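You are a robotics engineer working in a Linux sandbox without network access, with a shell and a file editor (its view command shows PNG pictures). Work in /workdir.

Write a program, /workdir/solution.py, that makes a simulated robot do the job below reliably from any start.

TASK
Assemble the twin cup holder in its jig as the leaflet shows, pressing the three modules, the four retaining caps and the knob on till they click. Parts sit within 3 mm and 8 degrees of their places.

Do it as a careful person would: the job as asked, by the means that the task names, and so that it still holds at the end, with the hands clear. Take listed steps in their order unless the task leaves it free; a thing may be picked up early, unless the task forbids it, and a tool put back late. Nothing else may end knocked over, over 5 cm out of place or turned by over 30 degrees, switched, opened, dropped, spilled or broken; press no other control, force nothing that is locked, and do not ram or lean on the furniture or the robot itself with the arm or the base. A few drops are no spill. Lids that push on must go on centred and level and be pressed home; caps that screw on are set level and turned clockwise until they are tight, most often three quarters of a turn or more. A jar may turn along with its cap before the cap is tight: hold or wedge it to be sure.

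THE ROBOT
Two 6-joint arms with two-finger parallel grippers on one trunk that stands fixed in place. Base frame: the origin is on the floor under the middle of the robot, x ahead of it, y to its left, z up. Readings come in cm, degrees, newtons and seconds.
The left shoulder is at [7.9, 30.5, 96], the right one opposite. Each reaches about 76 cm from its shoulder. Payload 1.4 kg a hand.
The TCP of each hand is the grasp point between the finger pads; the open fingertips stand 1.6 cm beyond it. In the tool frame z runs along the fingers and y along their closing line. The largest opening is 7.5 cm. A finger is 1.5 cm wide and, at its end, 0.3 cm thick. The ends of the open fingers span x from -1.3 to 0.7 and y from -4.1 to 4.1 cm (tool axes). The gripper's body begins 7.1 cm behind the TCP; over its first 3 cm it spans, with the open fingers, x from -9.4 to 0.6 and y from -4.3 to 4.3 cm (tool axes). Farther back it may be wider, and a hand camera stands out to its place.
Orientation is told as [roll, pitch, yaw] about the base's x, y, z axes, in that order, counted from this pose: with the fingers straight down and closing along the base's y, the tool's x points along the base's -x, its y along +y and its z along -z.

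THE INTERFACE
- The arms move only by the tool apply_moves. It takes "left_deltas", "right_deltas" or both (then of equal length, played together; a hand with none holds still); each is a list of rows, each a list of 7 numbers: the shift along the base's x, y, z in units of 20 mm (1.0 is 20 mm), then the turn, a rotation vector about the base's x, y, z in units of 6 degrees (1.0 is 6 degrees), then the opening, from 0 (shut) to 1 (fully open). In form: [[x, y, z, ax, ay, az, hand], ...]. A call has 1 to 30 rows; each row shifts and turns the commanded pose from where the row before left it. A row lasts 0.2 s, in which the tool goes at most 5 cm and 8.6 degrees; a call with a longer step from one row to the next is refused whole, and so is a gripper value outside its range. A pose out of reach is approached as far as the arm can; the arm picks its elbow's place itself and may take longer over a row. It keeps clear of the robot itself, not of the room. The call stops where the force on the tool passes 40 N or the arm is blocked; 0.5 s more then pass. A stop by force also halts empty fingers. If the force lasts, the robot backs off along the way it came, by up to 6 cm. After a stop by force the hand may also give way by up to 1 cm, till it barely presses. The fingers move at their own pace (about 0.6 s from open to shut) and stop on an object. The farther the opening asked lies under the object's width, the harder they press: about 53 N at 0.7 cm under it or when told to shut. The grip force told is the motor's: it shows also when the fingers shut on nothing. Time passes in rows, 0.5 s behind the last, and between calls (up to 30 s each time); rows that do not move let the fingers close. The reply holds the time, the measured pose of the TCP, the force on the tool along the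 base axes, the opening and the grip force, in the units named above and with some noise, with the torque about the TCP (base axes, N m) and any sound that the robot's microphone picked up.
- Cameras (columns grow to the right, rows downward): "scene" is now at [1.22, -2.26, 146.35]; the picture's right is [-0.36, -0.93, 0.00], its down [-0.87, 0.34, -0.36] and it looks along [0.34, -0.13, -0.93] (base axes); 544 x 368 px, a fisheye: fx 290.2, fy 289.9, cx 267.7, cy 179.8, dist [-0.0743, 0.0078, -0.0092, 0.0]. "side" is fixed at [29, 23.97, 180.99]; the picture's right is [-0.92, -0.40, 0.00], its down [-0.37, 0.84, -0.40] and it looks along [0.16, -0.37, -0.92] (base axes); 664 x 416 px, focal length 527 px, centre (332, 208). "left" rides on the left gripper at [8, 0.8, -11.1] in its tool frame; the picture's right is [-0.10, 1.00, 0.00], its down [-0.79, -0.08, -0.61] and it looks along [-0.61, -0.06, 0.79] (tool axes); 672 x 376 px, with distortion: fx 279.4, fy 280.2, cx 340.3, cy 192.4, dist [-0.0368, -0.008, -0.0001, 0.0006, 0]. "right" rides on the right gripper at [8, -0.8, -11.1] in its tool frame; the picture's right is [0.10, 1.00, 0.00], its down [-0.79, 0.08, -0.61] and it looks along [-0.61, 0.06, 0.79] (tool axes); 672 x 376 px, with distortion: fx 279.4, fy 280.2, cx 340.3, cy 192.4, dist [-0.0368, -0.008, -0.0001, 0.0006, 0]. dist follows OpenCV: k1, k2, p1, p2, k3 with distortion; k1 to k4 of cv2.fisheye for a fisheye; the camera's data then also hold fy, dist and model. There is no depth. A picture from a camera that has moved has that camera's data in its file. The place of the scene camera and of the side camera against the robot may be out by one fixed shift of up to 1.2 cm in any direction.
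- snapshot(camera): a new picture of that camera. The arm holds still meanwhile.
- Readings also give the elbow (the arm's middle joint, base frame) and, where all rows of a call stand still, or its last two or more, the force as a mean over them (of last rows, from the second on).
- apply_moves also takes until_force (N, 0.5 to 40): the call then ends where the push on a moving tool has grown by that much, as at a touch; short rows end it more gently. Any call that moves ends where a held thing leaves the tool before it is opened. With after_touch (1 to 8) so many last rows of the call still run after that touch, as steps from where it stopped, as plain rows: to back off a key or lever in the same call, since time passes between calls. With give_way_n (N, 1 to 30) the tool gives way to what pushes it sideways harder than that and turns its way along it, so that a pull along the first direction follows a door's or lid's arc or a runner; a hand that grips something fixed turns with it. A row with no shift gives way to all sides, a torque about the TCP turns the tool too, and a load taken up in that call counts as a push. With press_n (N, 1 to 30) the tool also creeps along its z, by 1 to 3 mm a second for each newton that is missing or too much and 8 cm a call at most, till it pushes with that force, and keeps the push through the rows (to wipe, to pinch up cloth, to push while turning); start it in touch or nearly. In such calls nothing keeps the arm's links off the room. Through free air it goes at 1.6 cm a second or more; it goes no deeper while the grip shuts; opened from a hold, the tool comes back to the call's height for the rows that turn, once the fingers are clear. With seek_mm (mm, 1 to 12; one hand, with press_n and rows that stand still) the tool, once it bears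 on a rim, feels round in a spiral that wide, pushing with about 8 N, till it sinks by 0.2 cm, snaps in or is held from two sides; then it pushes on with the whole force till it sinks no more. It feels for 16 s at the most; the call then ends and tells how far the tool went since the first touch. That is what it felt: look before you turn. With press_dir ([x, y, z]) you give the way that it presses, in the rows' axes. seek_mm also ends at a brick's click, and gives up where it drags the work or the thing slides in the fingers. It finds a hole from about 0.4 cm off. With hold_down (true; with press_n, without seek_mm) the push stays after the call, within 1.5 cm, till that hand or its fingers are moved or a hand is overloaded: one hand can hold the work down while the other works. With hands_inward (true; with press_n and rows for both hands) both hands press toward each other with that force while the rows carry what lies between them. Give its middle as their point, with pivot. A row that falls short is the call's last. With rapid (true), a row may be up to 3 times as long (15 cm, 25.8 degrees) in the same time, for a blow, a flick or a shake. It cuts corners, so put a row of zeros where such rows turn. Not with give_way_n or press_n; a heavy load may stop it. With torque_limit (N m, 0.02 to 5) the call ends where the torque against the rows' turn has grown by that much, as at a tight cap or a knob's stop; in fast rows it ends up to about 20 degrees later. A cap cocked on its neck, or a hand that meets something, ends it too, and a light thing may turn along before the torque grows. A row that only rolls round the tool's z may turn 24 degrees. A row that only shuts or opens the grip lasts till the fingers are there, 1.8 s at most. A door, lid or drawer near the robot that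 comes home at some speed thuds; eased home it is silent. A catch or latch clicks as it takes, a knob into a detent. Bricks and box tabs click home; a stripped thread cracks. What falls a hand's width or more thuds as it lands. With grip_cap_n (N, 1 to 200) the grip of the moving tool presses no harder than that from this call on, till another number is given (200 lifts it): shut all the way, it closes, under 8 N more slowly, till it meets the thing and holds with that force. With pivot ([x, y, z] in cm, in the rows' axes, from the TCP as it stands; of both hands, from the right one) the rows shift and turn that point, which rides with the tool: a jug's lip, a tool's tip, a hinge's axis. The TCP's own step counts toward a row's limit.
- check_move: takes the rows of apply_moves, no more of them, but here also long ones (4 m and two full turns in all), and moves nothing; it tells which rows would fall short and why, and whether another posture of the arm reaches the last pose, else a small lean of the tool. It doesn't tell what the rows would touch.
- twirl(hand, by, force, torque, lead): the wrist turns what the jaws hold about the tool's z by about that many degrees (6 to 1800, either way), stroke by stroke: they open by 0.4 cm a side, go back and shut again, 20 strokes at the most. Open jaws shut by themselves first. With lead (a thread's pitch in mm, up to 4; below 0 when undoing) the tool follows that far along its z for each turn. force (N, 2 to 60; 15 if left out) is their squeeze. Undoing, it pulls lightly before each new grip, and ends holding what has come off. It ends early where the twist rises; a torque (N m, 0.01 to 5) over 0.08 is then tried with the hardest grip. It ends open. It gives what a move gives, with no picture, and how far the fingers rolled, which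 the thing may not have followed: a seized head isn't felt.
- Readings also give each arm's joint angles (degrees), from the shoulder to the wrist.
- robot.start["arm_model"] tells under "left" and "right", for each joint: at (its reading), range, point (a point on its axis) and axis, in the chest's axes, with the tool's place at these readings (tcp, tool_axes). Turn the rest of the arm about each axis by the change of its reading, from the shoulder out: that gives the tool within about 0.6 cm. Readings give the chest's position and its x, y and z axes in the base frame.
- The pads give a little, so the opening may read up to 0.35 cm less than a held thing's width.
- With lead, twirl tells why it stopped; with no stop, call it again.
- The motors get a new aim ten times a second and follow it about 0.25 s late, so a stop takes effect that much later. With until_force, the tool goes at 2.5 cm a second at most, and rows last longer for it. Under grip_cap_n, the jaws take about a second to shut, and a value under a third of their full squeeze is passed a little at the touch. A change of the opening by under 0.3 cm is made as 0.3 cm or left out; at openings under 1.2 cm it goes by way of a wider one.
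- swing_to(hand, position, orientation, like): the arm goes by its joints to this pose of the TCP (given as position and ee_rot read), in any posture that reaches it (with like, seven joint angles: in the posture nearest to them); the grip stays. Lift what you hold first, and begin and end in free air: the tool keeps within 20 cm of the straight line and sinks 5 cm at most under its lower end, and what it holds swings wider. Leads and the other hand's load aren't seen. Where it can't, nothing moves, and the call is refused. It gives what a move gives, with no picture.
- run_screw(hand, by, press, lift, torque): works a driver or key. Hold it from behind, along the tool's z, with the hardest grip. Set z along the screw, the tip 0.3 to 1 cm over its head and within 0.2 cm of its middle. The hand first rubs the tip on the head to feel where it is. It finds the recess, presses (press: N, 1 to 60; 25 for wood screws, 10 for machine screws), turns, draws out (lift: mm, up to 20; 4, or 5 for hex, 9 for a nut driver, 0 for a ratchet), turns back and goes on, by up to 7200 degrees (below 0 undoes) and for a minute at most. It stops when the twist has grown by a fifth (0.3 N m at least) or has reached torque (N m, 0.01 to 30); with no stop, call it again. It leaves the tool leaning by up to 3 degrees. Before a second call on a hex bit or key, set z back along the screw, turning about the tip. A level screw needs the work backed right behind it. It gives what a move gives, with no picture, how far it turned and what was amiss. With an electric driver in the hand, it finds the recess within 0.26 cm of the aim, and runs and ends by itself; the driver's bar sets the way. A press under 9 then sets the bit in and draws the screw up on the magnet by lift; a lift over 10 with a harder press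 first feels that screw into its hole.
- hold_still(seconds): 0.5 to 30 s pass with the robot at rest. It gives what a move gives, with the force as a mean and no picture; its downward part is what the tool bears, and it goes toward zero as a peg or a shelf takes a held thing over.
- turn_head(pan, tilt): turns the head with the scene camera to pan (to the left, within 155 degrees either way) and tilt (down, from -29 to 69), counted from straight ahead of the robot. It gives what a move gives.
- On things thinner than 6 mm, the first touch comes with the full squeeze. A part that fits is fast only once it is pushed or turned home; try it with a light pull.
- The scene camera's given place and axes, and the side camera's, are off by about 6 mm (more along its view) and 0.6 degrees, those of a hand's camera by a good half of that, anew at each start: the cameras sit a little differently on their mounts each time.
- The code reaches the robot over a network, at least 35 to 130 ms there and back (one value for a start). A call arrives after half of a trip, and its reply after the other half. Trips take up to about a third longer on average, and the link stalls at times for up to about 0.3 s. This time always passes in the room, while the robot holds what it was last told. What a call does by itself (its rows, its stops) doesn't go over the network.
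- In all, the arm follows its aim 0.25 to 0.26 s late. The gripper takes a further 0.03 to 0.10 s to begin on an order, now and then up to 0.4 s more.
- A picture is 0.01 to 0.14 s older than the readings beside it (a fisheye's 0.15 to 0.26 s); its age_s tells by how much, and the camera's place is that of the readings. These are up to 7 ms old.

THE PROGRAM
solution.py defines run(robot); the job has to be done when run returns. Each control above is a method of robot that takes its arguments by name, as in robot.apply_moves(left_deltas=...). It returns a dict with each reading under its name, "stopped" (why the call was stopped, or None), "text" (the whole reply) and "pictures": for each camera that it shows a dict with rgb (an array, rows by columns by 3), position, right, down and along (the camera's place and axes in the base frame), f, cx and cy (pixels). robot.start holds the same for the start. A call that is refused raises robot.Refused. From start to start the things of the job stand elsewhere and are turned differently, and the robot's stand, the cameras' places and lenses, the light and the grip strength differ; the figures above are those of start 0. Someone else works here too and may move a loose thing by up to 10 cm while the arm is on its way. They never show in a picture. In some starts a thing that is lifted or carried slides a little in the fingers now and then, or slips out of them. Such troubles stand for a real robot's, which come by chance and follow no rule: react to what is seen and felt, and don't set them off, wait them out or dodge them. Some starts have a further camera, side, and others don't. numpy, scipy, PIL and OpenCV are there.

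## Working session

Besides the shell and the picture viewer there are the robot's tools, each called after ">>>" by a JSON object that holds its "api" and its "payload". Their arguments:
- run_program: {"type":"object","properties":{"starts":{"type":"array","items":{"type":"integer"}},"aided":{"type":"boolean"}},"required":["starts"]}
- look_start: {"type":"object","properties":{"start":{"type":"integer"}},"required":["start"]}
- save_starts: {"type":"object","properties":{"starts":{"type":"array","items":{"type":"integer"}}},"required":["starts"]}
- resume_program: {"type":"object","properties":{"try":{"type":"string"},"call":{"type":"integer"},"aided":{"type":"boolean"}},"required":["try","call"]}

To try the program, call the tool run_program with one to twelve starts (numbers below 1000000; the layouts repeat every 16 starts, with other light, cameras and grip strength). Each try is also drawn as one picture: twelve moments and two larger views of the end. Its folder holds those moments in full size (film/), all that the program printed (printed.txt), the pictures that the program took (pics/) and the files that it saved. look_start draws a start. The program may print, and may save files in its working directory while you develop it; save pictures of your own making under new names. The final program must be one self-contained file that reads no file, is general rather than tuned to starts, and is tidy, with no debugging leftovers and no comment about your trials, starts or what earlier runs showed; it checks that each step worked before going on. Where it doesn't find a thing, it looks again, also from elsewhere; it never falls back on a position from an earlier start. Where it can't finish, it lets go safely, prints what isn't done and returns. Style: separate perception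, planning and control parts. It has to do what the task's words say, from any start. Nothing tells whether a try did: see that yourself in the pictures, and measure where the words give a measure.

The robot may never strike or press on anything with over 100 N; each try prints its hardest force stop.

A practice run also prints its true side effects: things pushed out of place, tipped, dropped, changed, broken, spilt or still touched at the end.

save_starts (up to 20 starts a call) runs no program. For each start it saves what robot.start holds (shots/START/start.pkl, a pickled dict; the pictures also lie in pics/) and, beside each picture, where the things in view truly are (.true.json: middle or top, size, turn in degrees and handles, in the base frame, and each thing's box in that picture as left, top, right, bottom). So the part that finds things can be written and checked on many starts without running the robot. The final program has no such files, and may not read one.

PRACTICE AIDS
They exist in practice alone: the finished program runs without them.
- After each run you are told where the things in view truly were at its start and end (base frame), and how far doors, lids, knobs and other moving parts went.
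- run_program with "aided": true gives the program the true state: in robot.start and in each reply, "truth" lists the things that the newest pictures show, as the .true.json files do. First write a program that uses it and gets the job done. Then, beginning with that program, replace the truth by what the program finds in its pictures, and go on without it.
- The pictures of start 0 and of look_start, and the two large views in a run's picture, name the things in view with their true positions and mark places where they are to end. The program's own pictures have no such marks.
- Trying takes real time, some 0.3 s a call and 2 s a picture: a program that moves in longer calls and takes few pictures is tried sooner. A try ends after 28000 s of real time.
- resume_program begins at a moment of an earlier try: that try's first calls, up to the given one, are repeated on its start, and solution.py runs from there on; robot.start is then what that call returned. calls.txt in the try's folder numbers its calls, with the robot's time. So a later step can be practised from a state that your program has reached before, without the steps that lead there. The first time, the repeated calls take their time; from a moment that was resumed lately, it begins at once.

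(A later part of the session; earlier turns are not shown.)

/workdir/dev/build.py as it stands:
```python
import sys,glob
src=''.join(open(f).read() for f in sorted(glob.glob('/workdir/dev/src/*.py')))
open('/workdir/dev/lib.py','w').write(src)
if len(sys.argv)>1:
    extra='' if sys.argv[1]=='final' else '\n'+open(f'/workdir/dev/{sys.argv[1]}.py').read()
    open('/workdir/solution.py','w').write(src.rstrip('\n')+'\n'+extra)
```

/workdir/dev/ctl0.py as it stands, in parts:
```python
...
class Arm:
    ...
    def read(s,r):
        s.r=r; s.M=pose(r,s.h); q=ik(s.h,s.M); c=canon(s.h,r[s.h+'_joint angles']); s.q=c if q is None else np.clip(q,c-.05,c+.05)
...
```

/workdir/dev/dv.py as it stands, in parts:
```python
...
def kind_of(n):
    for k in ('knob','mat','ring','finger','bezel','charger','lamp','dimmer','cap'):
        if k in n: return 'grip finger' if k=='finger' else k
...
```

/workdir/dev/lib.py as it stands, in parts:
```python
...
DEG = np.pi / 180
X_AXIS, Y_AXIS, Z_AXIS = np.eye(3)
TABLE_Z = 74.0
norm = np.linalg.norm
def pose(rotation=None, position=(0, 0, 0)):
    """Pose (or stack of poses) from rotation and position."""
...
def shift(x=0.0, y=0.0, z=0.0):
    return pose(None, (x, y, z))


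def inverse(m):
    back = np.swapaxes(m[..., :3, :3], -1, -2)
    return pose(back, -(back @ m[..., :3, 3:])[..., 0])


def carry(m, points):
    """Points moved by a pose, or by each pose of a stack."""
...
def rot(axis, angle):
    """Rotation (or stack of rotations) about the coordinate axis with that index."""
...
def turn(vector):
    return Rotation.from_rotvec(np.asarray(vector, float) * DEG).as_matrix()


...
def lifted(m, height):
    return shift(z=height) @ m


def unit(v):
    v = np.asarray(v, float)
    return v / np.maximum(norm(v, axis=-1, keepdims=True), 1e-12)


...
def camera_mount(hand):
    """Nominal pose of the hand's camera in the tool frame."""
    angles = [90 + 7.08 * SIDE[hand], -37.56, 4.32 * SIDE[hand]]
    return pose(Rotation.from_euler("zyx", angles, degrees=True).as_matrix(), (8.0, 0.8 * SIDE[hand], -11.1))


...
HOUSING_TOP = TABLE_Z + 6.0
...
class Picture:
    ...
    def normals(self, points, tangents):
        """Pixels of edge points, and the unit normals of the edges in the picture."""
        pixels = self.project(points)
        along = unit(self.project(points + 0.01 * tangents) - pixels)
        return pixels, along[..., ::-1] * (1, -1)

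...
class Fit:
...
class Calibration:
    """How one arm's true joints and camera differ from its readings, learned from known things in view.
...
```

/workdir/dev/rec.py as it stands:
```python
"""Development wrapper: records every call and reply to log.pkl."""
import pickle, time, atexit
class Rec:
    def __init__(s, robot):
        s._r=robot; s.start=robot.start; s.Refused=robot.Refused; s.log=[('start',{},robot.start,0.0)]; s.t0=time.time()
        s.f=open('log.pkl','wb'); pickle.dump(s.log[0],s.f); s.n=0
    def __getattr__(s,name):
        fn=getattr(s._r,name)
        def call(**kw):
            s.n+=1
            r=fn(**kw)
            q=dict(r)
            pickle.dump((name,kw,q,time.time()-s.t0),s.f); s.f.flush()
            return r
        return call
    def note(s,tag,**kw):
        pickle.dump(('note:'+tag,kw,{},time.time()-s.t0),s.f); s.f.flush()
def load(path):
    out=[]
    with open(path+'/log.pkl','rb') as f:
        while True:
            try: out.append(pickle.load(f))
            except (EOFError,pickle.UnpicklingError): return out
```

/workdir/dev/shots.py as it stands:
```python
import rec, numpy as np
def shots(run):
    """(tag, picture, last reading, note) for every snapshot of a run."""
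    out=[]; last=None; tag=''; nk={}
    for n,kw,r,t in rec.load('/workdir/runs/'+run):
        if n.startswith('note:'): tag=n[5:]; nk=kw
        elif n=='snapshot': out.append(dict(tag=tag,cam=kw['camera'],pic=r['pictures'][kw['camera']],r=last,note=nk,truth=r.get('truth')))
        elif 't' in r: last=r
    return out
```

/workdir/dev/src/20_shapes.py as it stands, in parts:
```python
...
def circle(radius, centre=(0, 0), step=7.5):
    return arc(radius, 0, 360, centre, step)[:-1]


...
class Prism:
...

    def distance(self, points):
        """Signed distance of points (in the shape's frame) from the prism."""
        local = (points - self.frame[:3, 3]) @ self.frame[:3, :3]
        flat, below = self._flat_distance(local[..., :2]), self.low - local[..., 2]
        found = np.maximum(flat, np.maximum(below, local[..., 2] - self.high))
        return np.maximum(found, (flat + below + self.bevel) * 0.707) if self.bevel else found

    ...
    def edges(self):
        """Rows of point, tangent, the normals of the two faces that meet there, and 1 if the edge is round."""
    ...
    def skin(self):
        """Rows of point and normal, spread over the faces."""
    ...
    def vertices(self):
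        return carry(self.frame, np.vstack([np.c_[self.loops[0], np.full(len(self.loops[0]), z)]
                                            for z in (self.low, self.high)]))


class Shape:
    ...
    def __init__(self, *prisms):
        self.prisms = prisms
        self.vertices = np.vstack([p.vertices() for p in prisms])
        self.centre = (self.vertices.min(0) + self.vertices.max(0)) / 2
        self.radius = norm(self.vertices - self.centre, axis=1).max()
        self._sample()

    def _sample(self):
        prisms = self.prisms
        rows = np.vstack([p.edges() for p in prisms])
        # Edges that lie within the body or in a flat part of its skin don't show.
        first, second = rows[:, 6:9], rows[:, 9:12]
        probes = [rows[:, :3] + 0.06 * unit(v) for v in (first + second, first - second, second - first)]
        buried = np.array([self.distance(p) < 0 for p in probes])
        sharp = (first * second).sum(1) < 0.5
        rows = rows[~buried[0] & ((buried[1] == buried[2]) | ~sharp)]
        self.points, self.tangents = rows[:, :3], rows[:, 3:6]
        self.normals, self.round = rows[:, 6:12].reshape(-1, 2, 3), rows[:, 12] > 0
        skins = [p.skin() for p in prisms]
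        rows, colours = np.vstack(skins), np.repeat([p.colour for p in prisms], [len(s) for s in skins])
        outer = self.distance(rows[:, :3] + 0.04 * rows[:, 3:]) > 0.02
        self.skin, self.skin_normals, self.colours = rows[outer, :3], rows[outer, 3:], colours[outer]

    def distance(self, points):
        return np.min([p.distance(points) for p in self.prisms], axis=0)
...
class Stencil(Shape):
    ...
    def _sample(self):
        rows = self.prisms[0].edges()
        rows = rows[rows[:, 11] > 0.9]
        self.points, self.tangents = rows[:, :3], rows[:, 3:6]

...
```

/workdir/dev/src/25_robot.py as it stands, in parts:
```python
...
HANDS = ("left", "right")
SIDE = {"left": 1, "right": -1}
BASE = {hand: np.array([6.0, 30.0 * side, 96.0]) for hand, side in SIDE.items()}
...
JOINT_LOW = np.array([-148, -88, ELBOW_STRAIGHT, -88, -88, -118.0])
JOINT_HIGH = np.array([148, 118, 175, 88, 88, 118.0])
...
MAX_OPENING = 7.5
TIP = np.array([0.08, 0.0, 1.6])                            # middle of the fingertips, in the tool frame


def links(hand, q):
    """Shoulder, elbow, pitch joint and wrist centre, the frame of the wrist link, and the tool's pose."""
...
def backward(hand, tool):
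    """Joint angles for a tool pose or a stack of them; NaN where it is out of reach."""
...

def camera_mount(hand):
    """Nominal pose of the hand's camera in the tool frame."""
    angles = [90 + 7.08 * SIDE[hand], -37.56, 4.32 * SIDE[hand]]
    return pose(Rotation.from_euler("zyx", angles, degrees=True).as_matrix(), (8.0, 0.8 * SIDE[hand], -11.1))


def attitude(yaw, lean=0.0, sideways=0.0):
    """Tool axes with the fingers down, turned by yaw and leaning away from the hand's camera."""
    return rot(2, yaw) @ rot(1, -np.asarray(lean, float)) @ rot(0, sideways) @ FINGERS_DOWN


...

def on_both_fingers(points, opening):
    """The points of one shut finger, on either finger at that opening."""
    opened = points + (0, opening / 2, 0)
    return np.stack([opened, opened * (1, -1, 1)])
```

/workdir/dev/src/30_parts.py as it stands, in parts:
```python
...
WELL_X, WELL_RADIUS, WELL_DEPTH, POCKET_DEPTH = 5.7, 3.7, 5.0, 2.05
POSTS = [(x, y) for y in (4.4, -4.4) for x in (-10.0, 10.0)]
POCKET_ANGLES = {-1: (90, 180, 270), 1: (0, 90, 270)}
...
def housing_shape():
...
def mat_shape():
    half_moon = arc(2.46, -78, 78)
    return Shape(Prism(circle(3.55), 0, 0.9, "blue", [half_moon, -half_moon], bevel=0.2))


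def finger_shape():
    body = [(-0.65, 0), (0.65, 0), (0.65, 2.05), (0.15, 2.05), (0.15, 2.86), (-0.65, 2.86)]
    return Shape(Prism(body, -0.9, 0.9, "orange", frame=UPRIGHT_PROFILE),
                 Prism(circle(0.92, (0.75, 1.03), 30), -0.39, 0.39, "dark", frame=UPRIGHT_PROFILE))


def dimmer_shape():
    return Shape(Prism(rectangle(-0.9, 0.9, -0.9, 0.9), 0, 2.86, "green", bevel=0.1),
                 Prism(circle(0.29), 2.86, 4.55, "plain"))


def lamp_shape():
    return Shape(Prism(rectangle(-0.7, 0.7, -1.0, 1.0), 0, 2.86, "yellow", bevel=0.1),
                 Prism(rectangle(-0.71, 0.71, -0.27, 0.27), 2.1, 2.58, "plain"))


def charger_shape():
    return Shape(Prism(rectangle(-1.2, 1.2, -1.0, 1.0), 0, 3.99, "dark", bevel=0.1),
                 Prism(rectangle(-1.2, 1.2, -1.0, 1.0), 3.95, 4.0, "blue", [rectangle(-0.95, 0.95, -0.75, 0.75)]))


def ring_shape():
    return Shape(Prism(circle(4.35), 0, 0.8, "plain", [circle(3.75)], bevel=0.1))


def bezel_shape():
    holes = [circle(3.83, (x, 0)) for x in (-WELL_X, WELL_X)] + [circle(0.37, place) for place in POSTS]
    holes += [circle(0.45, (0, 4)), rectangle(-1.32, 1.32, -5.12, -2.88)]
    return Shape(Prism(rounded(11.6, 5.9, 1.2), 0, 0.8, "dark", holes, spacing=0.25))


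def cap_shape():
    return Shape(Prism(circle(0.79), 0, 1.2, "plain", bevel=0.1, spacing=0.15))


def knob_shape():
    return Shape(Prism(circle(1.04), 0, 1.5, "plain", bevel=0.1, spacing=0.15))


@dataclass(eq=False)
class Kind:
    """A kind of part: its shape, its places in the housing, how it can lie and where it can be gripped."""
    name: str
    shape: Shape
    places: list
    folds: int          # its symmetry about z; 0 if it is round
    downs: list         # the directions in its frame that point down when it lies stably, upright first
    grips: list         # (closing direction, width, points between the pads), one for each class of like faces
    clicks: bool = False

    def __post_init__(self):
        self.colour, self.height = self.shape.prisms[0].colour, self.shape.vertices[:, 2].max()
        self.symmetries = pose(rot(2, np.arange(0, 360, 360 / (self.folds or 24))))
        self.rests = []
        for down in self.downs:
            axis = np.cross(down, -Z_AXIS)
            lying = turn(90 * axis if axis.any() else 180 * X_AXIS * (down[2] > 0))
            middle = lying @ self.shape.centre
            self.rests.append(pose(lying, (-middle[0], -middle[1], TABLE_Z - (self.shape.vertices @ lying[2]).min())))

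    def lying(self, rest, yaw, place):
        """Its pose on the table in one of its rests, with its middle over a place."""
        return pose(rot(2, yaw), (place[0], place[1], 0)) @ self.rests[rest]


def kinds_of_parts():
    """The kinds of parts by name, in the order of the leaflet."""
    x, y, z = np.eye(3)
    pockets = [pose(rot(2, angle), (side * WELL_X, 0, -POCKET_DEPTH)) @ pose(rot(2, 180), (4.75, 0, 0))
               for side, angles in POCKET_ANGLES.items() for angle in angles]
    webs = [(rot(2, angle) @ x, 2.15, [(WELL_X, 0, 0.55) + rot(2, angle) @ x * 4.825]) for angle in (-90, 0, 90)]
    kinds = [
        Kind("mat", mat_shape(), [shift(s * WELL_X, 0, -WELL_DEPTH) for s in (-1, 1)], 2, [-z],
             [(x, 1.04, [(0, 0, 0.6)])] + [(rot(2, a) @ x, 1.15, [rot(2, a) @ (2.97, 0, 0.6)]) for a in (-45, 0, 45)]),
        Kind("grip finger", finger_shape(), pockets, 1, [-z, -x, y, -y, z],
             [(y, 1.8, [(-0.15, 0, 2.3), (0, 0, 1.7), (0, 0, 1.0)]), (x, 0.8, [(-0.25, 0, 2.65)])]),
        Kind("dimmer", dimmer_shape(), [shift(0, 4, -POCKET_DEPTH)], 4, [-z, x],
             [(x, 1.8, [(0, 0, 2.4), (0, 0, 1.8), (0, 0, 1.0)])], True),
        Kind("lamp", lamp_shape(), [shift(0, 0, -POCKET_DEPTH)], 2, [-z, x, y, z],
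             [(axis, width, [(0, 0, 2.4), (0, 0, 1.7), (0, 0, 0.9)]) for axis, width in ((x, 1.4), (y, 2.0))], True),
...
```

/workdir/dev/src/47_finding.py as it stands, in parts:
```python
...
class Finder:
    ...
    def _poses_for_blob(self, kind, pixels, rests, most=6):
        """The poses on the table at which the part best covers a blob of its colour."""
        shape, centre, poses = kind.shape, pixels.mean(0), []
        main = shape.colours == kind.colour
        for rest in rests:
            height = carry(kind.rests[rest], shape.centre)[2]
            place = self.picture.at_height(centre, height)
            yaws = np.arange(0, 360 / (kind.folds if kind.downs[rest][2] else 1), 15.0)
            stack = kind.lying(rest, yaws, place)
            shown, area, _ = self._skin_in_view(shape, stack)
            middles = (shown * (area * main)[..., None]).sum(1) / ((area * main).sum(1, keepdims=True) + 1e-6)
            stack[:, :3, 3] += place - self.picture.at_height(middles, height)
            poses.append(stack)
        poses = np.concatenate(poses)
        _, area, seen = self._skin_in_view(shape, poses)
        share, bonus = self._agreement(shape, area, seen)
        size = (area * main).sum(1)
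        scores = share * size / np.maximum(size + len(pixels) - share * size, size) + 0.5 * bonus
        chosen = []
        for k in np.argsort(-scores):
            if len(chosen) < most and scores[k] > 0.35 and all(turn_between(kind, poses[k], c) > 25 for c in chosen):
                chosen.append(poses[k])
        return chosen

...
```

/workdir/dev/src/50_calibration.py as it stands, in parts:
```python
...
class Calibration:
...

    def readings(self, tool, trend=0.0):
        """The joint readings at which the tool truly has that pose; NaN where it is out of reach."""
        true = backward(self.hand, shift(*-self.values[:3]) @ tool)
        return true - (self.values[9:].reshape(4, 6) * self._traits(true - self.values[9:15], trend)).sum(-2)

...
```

```bash
cd /workdir/dev && python - <<'E'
s=open('src/20_shapes.py').read()
s=s.replace('''        self.radius = norm(self.vertices - self.centre, axis=1).max()
        self._sample()
''','''        self.radius = norm(self.vertices - self.centre, axis=1).max()
        skins = [p.skin() for p in prisms]
        rows, colours = np.vstack(skins), np.repeat([p.colour for p in prisms], [len(s) for s in skins])
        outer = self.distance(rows[:, :3] + 0.04 * rows[:, 3:]) > 0.02
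        self.skin, self.skin_normals, self.colours = rows[outer, :3], rows[outer, 3:], colours[outer]
        self._sample()
''')
s=s.replace('''        prisms = self.prisms
        rows = np.vstack([p.edges() for p in prisms])
''','''        rows = np.vstack([p.edges() for p in self.prisms])
''')
s=s.replace('''        skins = [p.skin() for p in prisms]
        rows, colours = np.vstack(skins), np.repeat([p.colour for p in prisms], [len(s) for s in skins])
        outer = self.distance(rows[:, :3] + 0.04 * rows[:, 3:]) > 0.02
        self.skin, self.skin_normals, self.colours = rows[outer, :3], rows[outer, 3:], colours[outer]

    def distance''','''
    def distance''')
open('src/20_shapes.py','w').write(s)

s=open('src/25_robot.py').read()
s=s.replace('''TIP = np.array([0.08, 0.0, 1.6])                            # middle of the fingertips, in the tool frame
''','''TIP = np.array([0.05, 0.0, 1.6])                            # middle of the fingertips, in the tool frame
PAD = np.array([0.05, 0.0, 1.2])                            # where the fingertips pinch a part
''')
s=s.replace('''def on_both_fingers(''','''def finger_cloud():
    """Points on one shut finger, from its tip to the gripper's body."""
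    sections = [(1.6, -0.5, 0.3), (1.2, -0.75, 0.32), (0.7, -1.2, 0.4), (0.1, -1.75, 0.5), (-0.7, -2.6, 0.65),
                (-1.6, -3.8, 0.9), (-2.5, -5.2, 1.3), (-3.4, -7.7, 1.65)]
    points = []
    for z, back, thick in sections:
        points += [(0.62, 0, z), (back, 0, z)]
        points += [(x, thick, z) for x in np.linspace(0.62, back, 3 if z > -1 else 4)]
    return np.array(points)


FINGER_CLOUD = finger_cloud()
BODY_CLOUD = np.array([*itertools.product((-9.4, -6.0, -2.7, 0.6), (-4.3, -1.5, 1.5, 4.3), (-7.1,)),
                       *itertools.product((-9.4, 0.6), (-4.3, 4.3), (-10.0,)),
                       *itertools.product((-9.4,), (-2.0, 0.0, 2.0), (-3.6,)),
                       *itertools.product((7.5, 10.0), (-2.0, 0.0, 2.0), (-11.3,)), (4.0, 0.0, -11.0)])
WRIST_CLOUD = np.array([*itertools.product((-4.0, 10.0), (-3.0, 3.0), (-3.5, 3.5)), (0, -5, 7.4), (0, 5, 7.4)])


def on_both_fingers(''')
s=s.replace('''    opened = points + (0, opening / 2, 0)
    return np.stack([opened, opened * (1, -1, 1)])''','''    opened = points + np.multiply.outer(opening, Y_AXIS)[..., None, :] / 2
    return np.stack([opened, opened * (1, -1, 1)], -3)''')
open('src/25_robot.py','w').write(s)

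s=open('src/30_parts.py').read()
a=s.index('@dataclass(eq=False)\nclass Kind'); 
s=s[:a]+'''@dataclass
class Grip:
    """A way to pinch a part: the closing direction, the width, the point between the pads, and its drawback."""
    axis: np.ndarray
    width: float
    point: tuple
    cost: float = 0.0


@dataclass(eq=False)
class Kind:
    """A kind of part: its shape, its places in the housing, how it can lie and where it can be gripped."""
    name: str
    shape: Shape
    places: list
    folds: int          # its symmetry about z; 0 if it is round
    downs: list         # the directions in its frame that point down when it lies stably, upright first
    grips: list
    entry: float        # how far above its place it first meets the housing
    spare: float = 0.0  # how far above its place it may be let go
    clicks: bool = False

    def __post_init__(self):
        self.colour, self.height = self.shape.prisms[0].colour, self.shape.vertices[:, 2].max()
        self.symmetries = pose(rot(2, np.arange(0, 360, 360 / (self.folds or 24))))
        self.rests = []
        for down in self.downs:
            axis = np.cross(down, -Z_AXIS)
            lying = turn(90 * axis if axis.any() else 180 * X_AXIS * (down[2] > 0))
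            middle = lying @ self.shape.centre
            self.rests.append(pose(lying, (-middle[0], -middle[1], TABLE_Z - (self.shape.vertices @ lying[2]).min())))

    def lying(self, rest, yaw, place):
        """Its pose on the table in one of its rests, with its middle over a place."""
        return pose(rot(2, yaw), (place[0], place[1], 0)) @ self.rests[rest]

    def yaws(self, rest, step):
        """The unlike turns that it can have in one of its rests."""
        if not self.downs[rest][2]:
            return np.arange(0, 360, step)
        return np.arange(0, 360 / self.folds, step) if self.folds else np.zeros(1)


def kinds_of_parts():
    """The kinds of parts by name, in the order of the leaflet."""
    x, y, z = np.eye(3)
    pockets = [pose(rot(2, angle), (side * WELL_X, 0, -POCKET_DEPTH)) @ pose(rot(2, 180), (4.75, 0, 0))
               for side, angles in POCKET_ANGLES.items() for angle in angles]

    def flat(angle, width, middle, cost=0.0, centre=(0, 0, 0)):
        axis = rot(2, angle) @ x
        return [Grip(axis, width, centre + axis * middle + z * height, cost) for height in (0.45, 0.58, 0.7)]

    def tall(axis, width, heights):
        return [Grip(axis, width, (0, 0, height), cost) for height, cost in zip(heights, (0.6, 0.3, 0, 0.3))]

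    kinds = [
        Kind("mat", mat_shape(), [shift(s * WELL_X, 0, -WELL_DEPTH) for s in (-1, 1)], 2, [-z],
             flat(0, 1.04, 0) + sum((flat(angle, 1.1, 3.0, 0.5) for angle in (-50, -25, 0, 25, 50)), []),
             WELL_DEPTH, 1.5),
        Kind("grip finger", finger_shape(), pockets, 1, [-z, -x, y, -y, z],
             [Grip(y, 1.8, (-0.2, 0, 2.6), 0.6), Grip(y, 1.8, (-0.1, 0, 2.2), 0.2), Grip(y, 1.8, (0, 0, 1.75)),
              Grip(y, 1.8, (0, 0, 1.0), 0.3), Grip(x, 0.8, (-0.25, 0, 2.6), 0.8), Grip(x, 0.8, (-0.25, 0, 2.8), 1.3)],
             POCKET_DEPTH, 1.0),
        Kind("dimmer", dimmer_shape(), [shift(0, 4, -POCKET_DEPTH)], 4, [-z, x],
             tall(x, 1.8, (2.6, 2.25, 1.75, 0.9)), POCKET_DEPTH, 1.0, True),
        Kind("lamp", lamp_shape(), [shift(0, 0, -POCKET_DEPTH)], 2, [-z, x, y, z],
             tall(x, 1.4, (2.6, 2.25, 1.75, 0.9)) + tall(y, 2.0, (2.6, 2.25, 1.75, 0.9)), POCKET_DEPTH, 1.0, True),
        Kind("charger", charger_shape(), [shift(0, -4, -POCKET_DEPTH)], 2, [-z, y, x, z],
             tall(x, 2.4, (3.5, 2.9, 2.0, 0.9)) + tall(y, 2.0, (3.5, 2.9, 2.0, 0.9)), POCKET_DEPTH, 1.0, True),
        Kind("ring", ring_shape(), [shift(s * WELL_X) for s in (-1, 1)], 0, [-z], flat(0, 0.62, 4.05), 0.4),
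        Kind("bezel", bezel_shape(), [shift(z=0.8)], 1, [-z],
             flat(0, 3.74, 0) + sum((flat(angle, 2.07, 4.865, 2.5, side * WELL_X * x)
                                     for side in (-1, 1) for angle in (90 - 90 * side, 90, -90)), []), 1.7),
        Kind("cap", cap_shape(), [shift(*place, 1.6) for place in POSTS], 0, [-z, z, x],
             [Grip(x, 1.6, (0, 0, 0.75)), Grip(x, 1.6, (0, 0, 0.95), 0.5)], 0.9, 0.0, True),
        Kind("knob", knob_shape(), [shift(0, 4, 1.7)], 0, [-z, z, x],
             [Grip(x, 2.1, (0, 0, 0.85)), Grip(x, 2.1, (0, 0, 1.2), 0.5)], 0.8, 0.0, True)]
    return {kind.name: kind for kind in kinds}


HOUSING = housing_shape()
KINDS = kinds_of_parts()


'''
open('src/30_parts.py','w').write(s)

s=open('src/50_calibration.py').read()
s=s.replace('''    def readings(self, tool, trend=0.0):''','''    def rough_readings(self, tool):
        return backward(self.hand, shift(*-self.values[:3]) @ tool) - self.values[9:15]

    def readings(self, tool, trend=0.0):''')
open('src/50_calibration.py','w').write(s)
s=open('src/47_finding.py').read()
s=s.replace('''            yaws = np.arange(0, 360 / (kind.folds if kind.downs[rest][2] else 1), 15.0)
            stack = kind.lying(rest, yaws, place)''','''            stack = kind.lying(rest, kind.yaws(rest, 15.0), place)''')
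open('src/47_finding.py','w').write(s)
E
cat > src/60_clearance.py <<'E'
# ======================================================================================
# Planning: clearance
# ======================================================================================

PARK = {hand: pose(attitude(0), (26, 33 * side, 99)) for hand, side in SIDE.items()}
NEVER = 1e3     # the cost of what can't be done


class Area:
    """The convex hull of some places."""

    def __init__(self, places):
        corners = cv2.convexHull(np.float32(places)[:, :2])[:, 0]
        corners = cv2.approxPolyDP(corners, 0.3, True)[:, 0]
        self.normals = unit(np.roll(corners, -1, 0) - corners)[:, ::-1] * (1, -1)
        self.offsets = (self.normals * corners).sum(1)

    def beyond(self, points):
        """How far the points lie outside, as seen from above."""
        return (points[..., :2] @ self.normals.T - self.offsets).max(-1)


class Relief:
    """The heights of the things on the table, on a grid, widened by three margins."""

    LOW, CELL, SIZE = np.array([10.0, -75.0]), 0.125, np.array([680, 1080])
    TIGHT, NEAR, WIDE = range(3)

    def __init__(self, bodies):
        heights = np.full(self.SIZE, TABLE_Z, np.float32)
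        for shape, where in bodies:
            points = carry(where, shape.skin)
            np.maximum.at(heights, self._cells(points), points[:, 2].astype(np.float32))
        self.layers = [cv2.dilate(heights, np.ones((size, size), np.uint8)) for size in (3, 7, 17)]

    def _cells(self, points):
        cells = np.clip((points[..., :2] - self.LOW) / self.CELL, 0, self.SIZE - 1).astype(np.int32)
        return cells[..., 0], cells[..., 1]

    def height(self, points, layer):
        return self.layers[layer][self._cells(points)]

    def clearance(self, points, layer):
        """The least height of each cloud of points over the relief."""
        return (points[..., 2] - self.height(points, layer)).min(-1)


class Space:
    """Rates the poses of the hands by the arms' reach, by the things on the table and by the room.

    Nothing is known of the room beyond the area in which the job's things lie, so the hands keep to it.
    """

    def __init__(self, relief, ground, calibrations):
        self.relief, self.calibrations = relief, calibrations
        self.air = {hand: Area(np.vstack([ground, BASE[hand][:2] + circle(12, step=45),
                                          PARK[hand][:2, 3] + circle(12, step=45)])) for hand in HANDS}

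    def posture_cost(self, hand, tools):
        q = self.calibrations[hand].rough_readings(tools)
        room = np.minimum(q - JOINT_LOW, JOINT_HIGH - q) / (1, 1, 3.5, 1, 1, 1)
        cost = (np.maximum(12 - room, 0) ** 2).sum(-1) / 20
        return np.where(room.min(-1) > 4, cost, NEVER), q

    def body_cost(self, hand, tools, q, margin=0.7):
        """The cost of the gripper's body, the camera and the wrist being where they are."""
        (_, _, _, centre), wrist, _ = links(hand, q + self.calibrations[hand].values[9:15])
        wrist = pose(wrist, centre + self.calibrations[hand].values[:3])
        points = np.concatenate([carry(tools, BODY_CLOUD), carry(wrist, WRIST_CLOUD)], -2)
        free = self.relief.clearance(points, Relief.WIDE) - margin
        outside = self.air[hand].beyond(points).max(-1)
        other = PARK[HANDS[1 - HANDS.index(hand)]][:2, 3]
        apart = norm(np.maximum((points[..., :2] - other) * (1, -SIDE[hand]) * (1, -1), 0), axis=-1).min(-1)
        cost = np.maximum(1 - free, 0) + 0.4 * np.maximum(outside - 1.5, 0) ** 2
        return np.where((free > 0) & (apart > 18), cost, NEVER)

    def finger_cost(self, tools, openings):
        points = on_both_fingers(FINGER_CLOUD, openings)
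        points = carry(tools, points.reshape(*points.shape[:-3], -1, 3))
        tight, near = (self.relief.clearance(points, layer) for layer in (Relief.TIGHT, Relief.NEAR))
        return np.where(tight > -0.06, 1.5 * (near < -0.06), NEVER)

    def cost(self, hand, tools, openings=None, lift=3.0):
        """The cost of each tool pose in a stack, reached from above; the fingers count if openings are given."""
        cost, q = self.posture_cost(hand, tools)
        live = np.flatnonzero(cost < NEVER)
        cost[live] = np.maximum(cost[live], self.posture_cost(hand, lifted(tools[live], lift))[0])
        for chunk in np.array_split(live, len(live) // 2000 + 1):
            cost[chunk] += self.body_cost(hand, tools[chunk], q[chunk])
            if openings is not None:
                chunk = chunk[cost[chunk] < NEVER]
                cost[chunk] += self.finger_cost(tools[chunk], np.broadcast_to(openings, len(tools))[chunk])
        return cost


E
cat > src/62_grasps.py <<'E'
# ======================================================================================
# Planning: grasps and regrasps
# ======================================================================================

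ANGLE_STEP = 5.0
OPENING_MARGIN, RELEASE_MARGIN = 1.2, 0.7
MOVE_COST = 5.0


class Grasps:
    """Tool poses in a part's frame: each of its grips, from either side, at every angle about the closing line."""

    def __init__(self, kind):
        angles = np.arange(0, 360, ANGLE_STEP)
        poses = []
        for grip, side in itertools.product(kind.grips, (1, -1)):
            frame = np.array([np.cross(side * grip.axis, -Z_AXIS), side * grip.axis, -Z_AXIS]).T
            poses.append(pose(frame @ rot(1, angles), grip.point) @ shift(*-PAD))
        self.poses = np.concatenate(poses)
        self.widths, self.costs = (np.repeat(values, 2 * len(angles)) for values in
                                   zip(*((grip.width, grip.cost) for grip in kind.grips)))
        fingers = on_both_fingers(FINGER_CLOUD, self.widths + 0.25).reshape(len(self.poses), -1, 3)
        self.costs = self.costs + NEVER * (kind.shape.distance(carry(self.poses, fingers)).min(1) < -0.03)

    @staticmethod
    def turned(values, steps):
        """For each grasp, the value of the grasp that lies so many angle steps on."""
        by_angle = values.reshape(*values.shape[:-1], -1, round(360 / ANGLE_STEP))
        return np.roll(by_angle, -steps, -1).reshape(values.shape)


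GRASPS = {kind: Grasps(kind) for kind in KINDS.values()}


@dataclass
class Move:
    """One pick and place: the tool's pose in the part's frame, and the pose that the part is brought to."""
    hand: str
    grasp: np.ndarray
    width: float
    goal: np.ndarray
    cost: float
    place: int = None       # the index of the place in the housing; None for a stop on the table
    release: float = 0.0    # how far above its place it has to be let go


def lean_of(tools):
    return np.arccos(np.clip(-tools[..., 2, 2], -1, 1)) / DEG


class Router:
    """Finds the cheapest way for a part into the housing, with stops on the table to take it anew."""

    TILTS = (0, 1, -1, 2, -2)       # angle steps by which a part may lean when it is set down

    def __init__(self, kind, space, ground, housing):
        self.kind, self.space, self.ground, self.housing = kind, space, Area(ground), housing
        self.grasps = GRASPS[kind]

    def _rate(self, poses, grasps, widths, costs, extra):
        """Costs by part pose, hand and grasp, and for each the best of the part's like turns."""
        turns = self.kind.symmetries
        total = np.full((len(poses), len(HANDS), len(grasps), len(turns)), NEVER, np.float32)
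        ups = np.einsum("sj,kji->ski", poses[:, 2, :3], turns[:, :3, :3])
        level = np.abs(ups @ grasps[:, :3, 1].T) < 0.3
        s, k, g = np.nonzero(level & (ups @ grasps[:, :3, 2].T < -0.4) & (costs < NEVER))
        tools = (poses[:, None] @ turns)[s, k] @ grasps[g]
        for h, hand in enumerate(HANDS):
            openings = None if widths is None else widths[g]
            total[s, h, g, k] = self.space.cost(hand, tools, openings) + costs[g] + extra(tools)
        return total.min(-1), total.argmin(-1)

    def _on_table(self, poses, grasps, widths, costs, alone=False):
        def extra(tools):
            lowest = carry(tools, FINGER_CLOUD[:10] * (1, 0, 1))[..., 2].min(-1)
            return (lean_of(tools) / 60) ** 2 + NEVER * (alone & (lowest < TABLE_Z - 0.06))
        return self._rate(poses, grasps, None if alone else widths + OPENING_MARGIN, costs, extra)

    def _fitting(self, places, grasps, widths, costs):
        """The best cost of fitting the part by hand and grasp, and the goal, place and release height for it."""
        heights = np.arange(0, self.kind.spare + 0.01, 0.5)
        options = list(itertools.product(places, heights))
        poses = np.array([self.housing @ lifted(self.kind.places[place], height) for place, height in options])

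        def extra(tools):
            return (np.abs(lean_of(tools) - 12) / 16) ** 2 + (np.maximum(tools[:, 2, 0] * 10, 0) / 4) ** 2

        cost, turns = self._rate(poses, grasps, widths + RELEASE_MARGIN, costs, extra)
        cost += np.array([0.6 * height for _, height in options])[:, None, None]
        best = cost.argmin(0)

        def move(h, g, grasp, total):
            place, height = options[best[h, g]]
            goal = self.housing @ self.kind.places[place] @ self.kind.symmetries[turns[best[h, g], h, g]]
            return Move(HANDS[h], grasp, widths[g], goal @ inverse(grasp @ inverse(grasps[g])), total, place, height)
        return cost.min(0), move

    def _stops(self, rests, most=7):
        """Poses at which the part can be set down, on a few free spots well within reach."""
        kind, relief = self.kind, self.space.relief
        grid = np.stack(np.meshgrid(np.arange(30, 66, 1.5), np.arange(-55, 40, 1.5), [0.0]), -1).reshape(-1, 3)
        reach = np.min([norm(grid[:, :2] - BASE[hand][:2], axis=1) for hand in HANDS], axis=0)
        width = np.ptp(kind.shape.vertices[:, 1]) / 2 if kind.shape.radius > 3 else kind.shape.radius
        rings = np.c_[np.vstack([circle(r, step=15) for r in np.arange(0.5, width + 2.0)]), np.zeros(
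            24 * len(np.arange(0.5, width + 2.0)))]
        free = relief.height(grid[:, None] + rings, Relief.WIDE).max(1) < TABLE_Z + 0.1
        grid, reach = (values[free & (self.ground.beyond(grid) < 1.0 - width)] for values in (grid, reach))
        spots = []
        merit = -np.abs(reach - 40) / 3 - np.abs(grid[:, 1] - self.housing[1, 3]) / 15
        while len(spots) < most and len(grid):
            apart = np.min([norm(grid - spot, axis=1) for spot in spots], axis=0) if spots else 0
            spots.append(grid[np.argmax(merit + np.minimum(apart, 12))])
        poses = [kind.lying(rest, kind.yaws(rest, 15.0), spot) for rest in rests for spot in spots]
        poses = np.concatenate(poses) if poses else np.zeros((0, 4, 4))
        points = carry(poses, kind.shape.skin[::7])
        fits = (relief.height(points, Relief.WIDE).max(1) < TABLE_Z + 0.1) & (self.ground.beyond(points).max(1) < 1.5)
        return poses[fits]

    def _via_stops(self, start, fitting):
        """Stops on the table, and by stop, hand and grasp the cost of going on by way of it."""
        grasps, kind = self.grasps, self.kind
        rest = int(np.argmin([start[2, :3] @ down for down in kind.downs]))
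        sideways = [k for k, down in enumerate(kind.downs) if not down[2]][:1] * bool(kind.downs[rest][2] > 0)
        stops = self._stops({0, rest, *sideways})
        taking, turns = self._on_table(stops, grasps.poses, grasps.widths, grasps.costs, alone=True)
        tilts = self.TILTS if len(kind.downs) > 1 else self.TILTS[:1]
        setting = np.array([Grasps.turned(taking, tilt) + 0.4 * tilt ** 2 for tilt in tilts])
        tilt, setting = np.array(tilts)[setting.argmin(0)], setting.min(0)
        onward = fitting
        for _ in range(4):
            via = MOVE_COST + setting + (taking + onward).min((1, 2), keepdims=True, initial=NEVER)
            onward = np.minimum(fitting, via.min(0, initial=NEVER))

        def move(h, g, grasp, total):
            s = via[:, h, g].argmin()
            like = Grasps.turned(np.arange(len(grasps.poses)), tilt[s, h, g])[g]
            tool = stops[s] @ kind.symmetries[turns[s, h, like]] @ grasps.poses[like]
            goal = tool @ inverse(grasp)
            goal = lifted(goal, TABLE_Z - carry(goal, kind.shape.vertices)[:, 2].min())
            return Move(HANDS[h], grasp, grasps.widths[g], goal, total)
        return via.min(0, initial=NEVER), move

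    def direct_costs(self, start, places):
        """For each place the cost of bringing the part there in one move."""
        grasps = self.grasps
        taking = self._on_table(start[None], grasps.poses, grasps.widths, grasps.costs)[0][0]
        usable = grasps.costs + NEVER * (taking.min(0) >= NEVER)
        return [(taking + self._fitting([place], grasps.poses, grasps.widths, usable)[0]).min() for place in places]

    def first_move(self, start, places):
        """The first move of the best way from a pose to one of the places."""
        grasps = self.grasps
        taking, turns = (values[0] for values in self._on_table(start[None], grasps.poses, grasps.widths, grasps.costs))
        ways = [self._fitting(places, grasps.poses, grasps.widths, grasps.costs)]
        if (taking + ways[0][0]).min() > taking.min() + ways[0][0].min() + MOVE_COST:
            ways.append(self._via_stops(start, ways[0][0]))
        onward, move = min(ways, key=lambda way: (taking + way[0]).min())
        h, g = np.unravel_index((taking + onward).argmin(), taking.shape)
        return move(h, g, self.kind.symmetries[turns[h, g]] @ grasps.poses[g], (taking + onward)[h, g])


E
python build.py && cat > plan_test.py <<'E'
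from dv import *
from scipy.optimize import linear_sum_assignment
lay=pickle.load(open('lay.pkl','rb'))
print(lay[0][0], *lay[0][1],sep='\n')
E
python plan_test.py
```

```text
[[  0.    1.    0.   51.4]
 [ -1.    0.    0.  -17.3]
 [  0.    0.    1.   80.4]
 [  0.    0.    0.    1. ]]
('mat', [41.3, 3.1, 74.4], 157.0, [7.1, 7.1, 0.9])
('ring', [59.1, 2.6, 74.4], 18.0, [8.7, 8.7, 0.8])
('mat', [44.0, 15.5, 74.4], 63.0, [7.1, 7.1, 0.9])
('ring', [65.6, -39.3, 74.4], 86.0, [8.7, 8.7, 0.8])
('finger', [38.9, -21.6, 75.4], 28.0, [2.3, 1.8, 2.9])
('finger', [69.2, 7.1, 75.4], 62.0, [2.3, 1.8, 2.9])
('finger', [51.4, 11.9, 75.4], -92.0, [2.3, 1.8, 2.9])
('finger', [70.3, -1.2, 75.4], 152.0, [2.3, 1.8, 2.9])
('finger', [50.3, 7.5, 75.4], -14.0, [2.3, 1.8, 2.9])
('finger', [62.9, 13.5, 75.4], 179.0, [2.3, 1.8, 2.9])
('bezel', [67.0, -17.5, 74.4], -90.0, [23.2, 11.8, 0.8])
('charger', [55.8, -44.2, 75.0], 15.0, [2.4, 2.0, 4.0])
('lamp', [47.7, -41.3, 74.7], -141.0, [1.4, 2.0, 2.9])
('dimmer', [38.2, -29.1, 74.9], -49.0, [1.8, 1.8, 4.6])
('knob', [35.8, -34.9, 74.7], -1.0, [2.1, 2.1, 1.5])
('cap', [35.6, -39.1, 74.6], 57.0, [1.6, 1.6, 1.2])
```

```bash
cd /workdir/dev && cat > plan_test.py <<'E'
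from dv import *
from scipy.optimize import linear_sum_assignment
lay=pickle.load(open('lay.pkl','rb')); rng=np.random.default_rng(0)
def cals():
    out={}
    for h in HANDS:
        c=Calibration(h,Fit(camera_mount(h),1,1,np.eye(6))); c.values[9:15]=rng.normal(0,1,6)*[1,.6,.5,2.5,2,2]; out[h]=c
    return out
for st in map(int,sys.argv[1:]):
    H,P=lay[st]; H=H.copy(); H[2,3]=HOUSING_TOP; C=cals(); parts=[]; t0=time.time()
    for k,c,yaw,size in P:
        K=KINDS[kind_of(k)]; parts.append([K,K.lying(1 if K.name in('dimmer','lamp','charger') else 0,yaw,c),None])
    if KINDS['cap'] in [p[0] for p in parts]: pass
    ground=np.vstack([carry(w,K.shape.vertices)[:,:2] for K,w,_ in parts]+[carry(H,HOUSING.vertices)[:,:2]]); line=[]
    air=np.vstack([ground,H[:2,3]+circle(20,step=30)])
    def router(p): return Router(p[0],Space(Relief([(HOUSING,H)]+[(o[0].shape,o[1]) for o in parts if o is not p]),air,C),ground,H)
    for K in KINDS.values():
        mine=[p for p in parts if p[0] is K]; free=list(range(len(K.places)))
        while mine:
            M=np.minimum([router(p).direct_costs(p[1],free) for p in mine],15) if len(mine)>1 else np.zeros((1,1))
            r,c=linear_sum_assignment(M); i=M[r,c].argmin(); p=mine.pop(r[i]); places=[free[c[i]]] if M[r,c][i]<15 and len(M)>1 else free; txt=''
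            for n in range(5):
                m=router(p).first_move(p[1],places)
                if m.cost>=NEVER: txt+=f' FAIL({p[1][0,3]:.0f},{p[1][1,3]:.0f})'; p[1]=H@K.places[places[0]]; free.remove(places[0]); break
                txt+=f' {m.hand[0].upper()}{lean_of(p[1]@m.grasp):.0f}>{lean_of(m.goal@m.grasp):.0f}'+(f'[{m.cost:.0f}]' if n==0 else '')
                p[1]=m.goal
                if m.place is not None: free.remove(m.place); txt+=f'^{m.release}' if m.release else ''; break
                rest=int(np.argmin([m.goal[2,:3]@d for d in K.downs])); up=K.rests[rest]; R=m.goal[:3,:3]@up[:3,:3].T
                p[1]=K.lying(rest,np.degrees(np.arctan2(R[1,0]-R[0,1],R[0,0]+R[1,1])),carry(m.goal,K.shape.centre))
            line.append(K.name[:4]+txt)
    print(st,f'{time.time()-t0:.0f}s',' |'.join(line),flush=True)
E
timeout 560 python plan_test.py 0 1 10
```

```text
Traceback (most recent call last):
  File "/workdir/dev/plan_test.py", line 20, in <module>
    M=np.minimum([router(p).direct_costs(p[1],free) for p in mine],15) if len(mine)>1 else np.zeros((1,1))
                  ~~~~~~~~~~~~~~~~~~~~~~^^^^^^^^^^^
  File "/workdir/dev/lib.py", line 1332, in direct_costs
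    return [(taking + self._fitting([place], grasps.poses, grasps.widths, usable)[0]).min() for place in places]
                      ~~~~~~~~~~~~~^^^^^^^^^^^^^^^^^^^^^^^^^^^^^^^^^^^^^^^^^^^^^^
  File "/workdir/dev/lib.py", line 1272, in _fitting
    cost, turns = self._rate(poses, grasps, widths + RELEASE_MARGIN, costs, extra)
                  ~~~~~~~~~~^^^^^^^^^^^^^^^^^^^^^^^^^^^^^^^^^^^^^^^^^^^^^^^^^^^^^^
  File "/workdir/dev/lib.py", line 1254, in _rate
    total[s, h, g, k] = self.space.cost(hand, tools, openings) + costs[g] + extra(tools)
                        ~~~~~~~~~~~~~~~^^^^^^^^^^^^^^^^^^^^^^^
  File "/workdir/dev/lib.py", line 1181, in cost
    cost[chunk] += self.finger_cost(tools[chunk], np.broadcast_to(openings, len(tools))[chunk])
                   ~~~~~~~~~~~~~~~~^^^^^^^^^^^^^^^^^^^^^^^^^^^^^^^^^^^^^^^^^^^^^^^^^^^^^^^^^^^^
  File "/workdir/dev/lib.py", line 1168, in finger_cost
    points = carry(tools, points.reshape(*points.shape[:-3], -1, 3))
                          ~~~~~~~~~~~~~~^^^^^^^^^^^^^^^^^^^^^^^^^^^
ValueError: cannot reshape array of size 0 into shape (0,newaxis,3)
```

```bash
cd /workdir/dev && python - <<'E'
s=open('src/25_robot.py').read()
s=s.replace('''

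def camera_mount(''','''

def camera_mount(''')
s=s.rstrip('\n')+'''


def finger_points(tools, openings):
    """Points on both fingers, for a tool pose and its opening or for stacks of them."""
    points = on_both_fingers(FINGER_CLOUD, openings)
    return carry(tools, points.reshape(*points.shape[:-3], 2 * len(FINGER_CLOUD), 3))


'''
open('src/25_robot.py','w').write(s)
s=open('src/60_clearance.py').read()
s=s.replace('''        points = on_both_fingers(FINGER_CLOUD, openings)
        points = carry(tools, points.reshape(*points.shape[:-3], -1, 3))
''','''        points = finger_points(tools, openings)
''')
open('src/60_clearance.py','w').write(s)
s=open('src/62_grasps.py').read()
s=s.replace('''        fingers = on_both_fingers(FINGER_CLOUD, self.widths + 0.25).reshape(len(self.poses), -1, 3)
        self.costs = self.costs + NEVER * (kind.shape.distance(carry(self.poses, fingers)).min(1) < -0.03)''','''        free = kind.shape.distance(finger_points(self.poses, self.widths + 0.25)).min(1)
        self.costs = self.costs + NEVER * (free < -0.03)''')
open('src/62_grasps.py','w').write(s)
E
python build.py; timeout 560 python plan_test.py 0 1 10
```

```text
0 5s mat R10>10[1]^1.0 |mat L0>0[6] R10>10^1.0 |grip R10>10[1]^1.0 |grip R35>35[4]^1.0 |grip L35>35[5] |grip L50>50[9] |grip L50>50[8] R20>20^1.0 |grip FAIL(71,-1) |dimm R25>55[10] R15>15^1.0 |lamp R15>15[14] R50>35 R10>10^1.0 |char R25>55[10] R10>10^0.5 |ring R30>30[2] |ring L35>35[3] |beze FAIL(67,-18) |cap R10>10[0] |knob R15>15[0]
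1 2s mat L20>20[1]^1.0 |mat R25>25[2]^1.0 |grip R10>10[1]^1.0 |grip L15>15[2] |grip L35>35[4]^1.0 |grip R35>35[5] |grip L45>45[6]^1.0 |grip FAIL(75,8) |dimm R20>20[15] L50>35 R20>20^1.0 |lamp FAIL(41,-7) |char R25>55[9] R10>10^0.5 |ring R30>30[2] |ring L40>40[4] |beze FAIL(66,-7) |cap R10>10[0] |knob R25>25[4]
10 5s mat R15>15[1]^1.0 |mat R30>30[3]^1.5 |grip R10>10[1]^1.0 |grip R10>10[1]^1.0 |grip R15>15[1]^1.0 |grip R35>35[6]^1.0 |grip L10>10[6] R10>10^1.0 |grip L45>45[9] |dimm R10>10[17] L50>35 R10>10^1.0 |lamp R25>25[15] L50>35 R10>10^1.0 |char R45>35[11] R15>15^1.0 |ring R45>45[5] |ring R45>45[6] |beze FAIL(69,-23) |cap R40>40[6] |knob R15>15[0]
```

```bash
cd /workdir/dev && cat > t.py <<'E'
from dv import *
sys.argv=sys.argv[:1]
from plan_test import *
def setup(st):
    H,P=lay[st]; H=H.copy(); H[2,3]=HOUSING_TOP; parts=[]
    for k,c,yaw,size in P:
        K=KINDS[kind_of(k)]; parts.append([K,K.lying(1 if K.name in('dimmer','lamp','charger') else 0,yaw,c),None])
    ground=np.vstack([carry(w,K.shape.vertices)[:,:2] for K,w,_ in parts]+[carry(H,HOUSING.vertices)[:,:2]]); air=np.vstack([ground,H[:2,3]+circle(20,step=30)])
    return H,parts,ground,air
C={h:Calibration(h,Fit(camera_mount(h),1,1,np.eye(6))) for h in HANDS}
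def why(st,name,near):
    H,parts,ground,air=setup(st); p=min([p for p in parts if p[0].name==name],key=lambda p:norm(p[1][:2,3]-near)); K=p[0]; G=GRASPS[K]
    S=Space(Relief([(HOUSING,H)]+[(o[0].shape,o[1]) for o in parts if o is not p]),air,C); print(st,name,'self ok',(G.costs<NEVER).reshape(len(K.grips),-1).sum(1))
    for w,tag in ((p[1],'pick'),(H@K.places[0],'fit')):
      T=(w@K.symmetries[:,None]@G.poses).reshape(-1,4,4); wd=np.tile(G.widths,len(K.symmetries)); ok=(np.abs(T[:,2,1])<.3)&(T[:,2,2]<.4)&(np.tile(G.costs,len(K.symmetries))<NEVER); T=T[ok]; wd=wd[ok]
      for h in HANDS:
        c,q=S.posture_cost(h,T); l=c<NEVER; b=S.body_cost(h,T[l],q[l]); f=S.finger_cost(T[l],wd[l]+1.2)
        print(' ',tag,h,'level',len(T),'reach',l.sum(),'leans',np.unique(lean_of(T[l]).round()),'body',(b<NEVER).sum(),'fing',(f<NEVER).sum(),'both',((b+f)<NEVER).sum())
why(0,'bezel',(67,-18)); why(0,'grip finger',(71,-1)); why(1,'grip finger',(75,8)); why(1,'lamp',(41,-7))
E
python t.py
```

```text
0 bezel self ok [54 56 54 54 56 54 54 55 54 54 55 54 54 56 54 54 55 54 54 55 54]
  pick left level 784 reach 5 leans [90. 95.] body 0 fing 1 both 0
  pick right level 784 reach 40 leans [30. 35. 40. 45. 50. 55. 90. 95.] body 0 fing 17 both 0
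  fit left level 784 reach 65 leans [ 30.  35.  40.  45.  50.  55.  90.  95. 100. 105.] body 30 fing 55 both 30
  fit right level 784 reach 305 leans [ 0.  5. 10. 15. 20. 25. 30. 35. 40. 45. 50. 55. 60.] body 289 fing 299 both 289
0 grip finger self ok [144 144 144 144  20  72]
  pick left level 452 reach 43 leans [ 60.  65.  70.  75.  80.  85.  90.  95. 100. 105. 110.] body 0 fing 40 both 0
  pick right level 452 reach 5 leans [75. 80. 85. 90.] body 0 fing 5 both 0
  fit left level 452 reach 55 leans [ 50.  55.  60.  65.  70.  75.  80.  85.  90.  95. 100. 105.] body 18 fing 4 both 1
  fit right level 452 reach 90 leans [ 5. 10. 15. 20. 25. 30. 35. 40. 45. 50. 55. 60. 65. 70. 75. 80. 85.] body 57 fing 28 both 17
1 grip finger self ok [144 144 144 144  20  72]
  pick left level 452 reach 7 leans [70. 75. 80. 85. 90. 95.] body 0 fing 7 both 0
  pick right level 452 reach 0 leans [] body 0 fing 0 both 0
  fit left level 452 reach 69 leans [25. 30. 35. 40. 45. 50. 55. 60. 65. 70. 75. 80. 85. 90.] body 42 fing 11 both 7
  fit right level 452 reach 81 leans [15. 20. 25. 30. 35. 40. 45. 50. 55. 60. 65. 70. 75. 80. 85. 90.] body 42 fing 23 both 8
1 lamp self ok [144 144 144 144 144 144 144 144]
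  pick left level 720 reach 112 leans [10. 15. 20. 25. 30. 35. 40. 45. 50. 55. 60. 65. 70. 75. 80.] body 46 fing 0 both 0
  pick right level 720 reach 370 leans [ 0.  5. 10. 15. 20. 25. 30. 35. 40. 45. 50. 55. 60. 65.] body 146 fing 0 both 0
  fit left level 1440 reach 218 leans [25. 30. 35. 40. 45. 50. 55. 60. 65. 70. 75. 80. 85. 90.] body 132 fing 6 both 2
  fit right level 1440 reach 408 leans [ 0.  5. 10. 15. 20. 25. 30. 35. 40. 45. 50. 55. 60. 65. 70. 75. 80. 85.] body 258 fing 38 both 36
```

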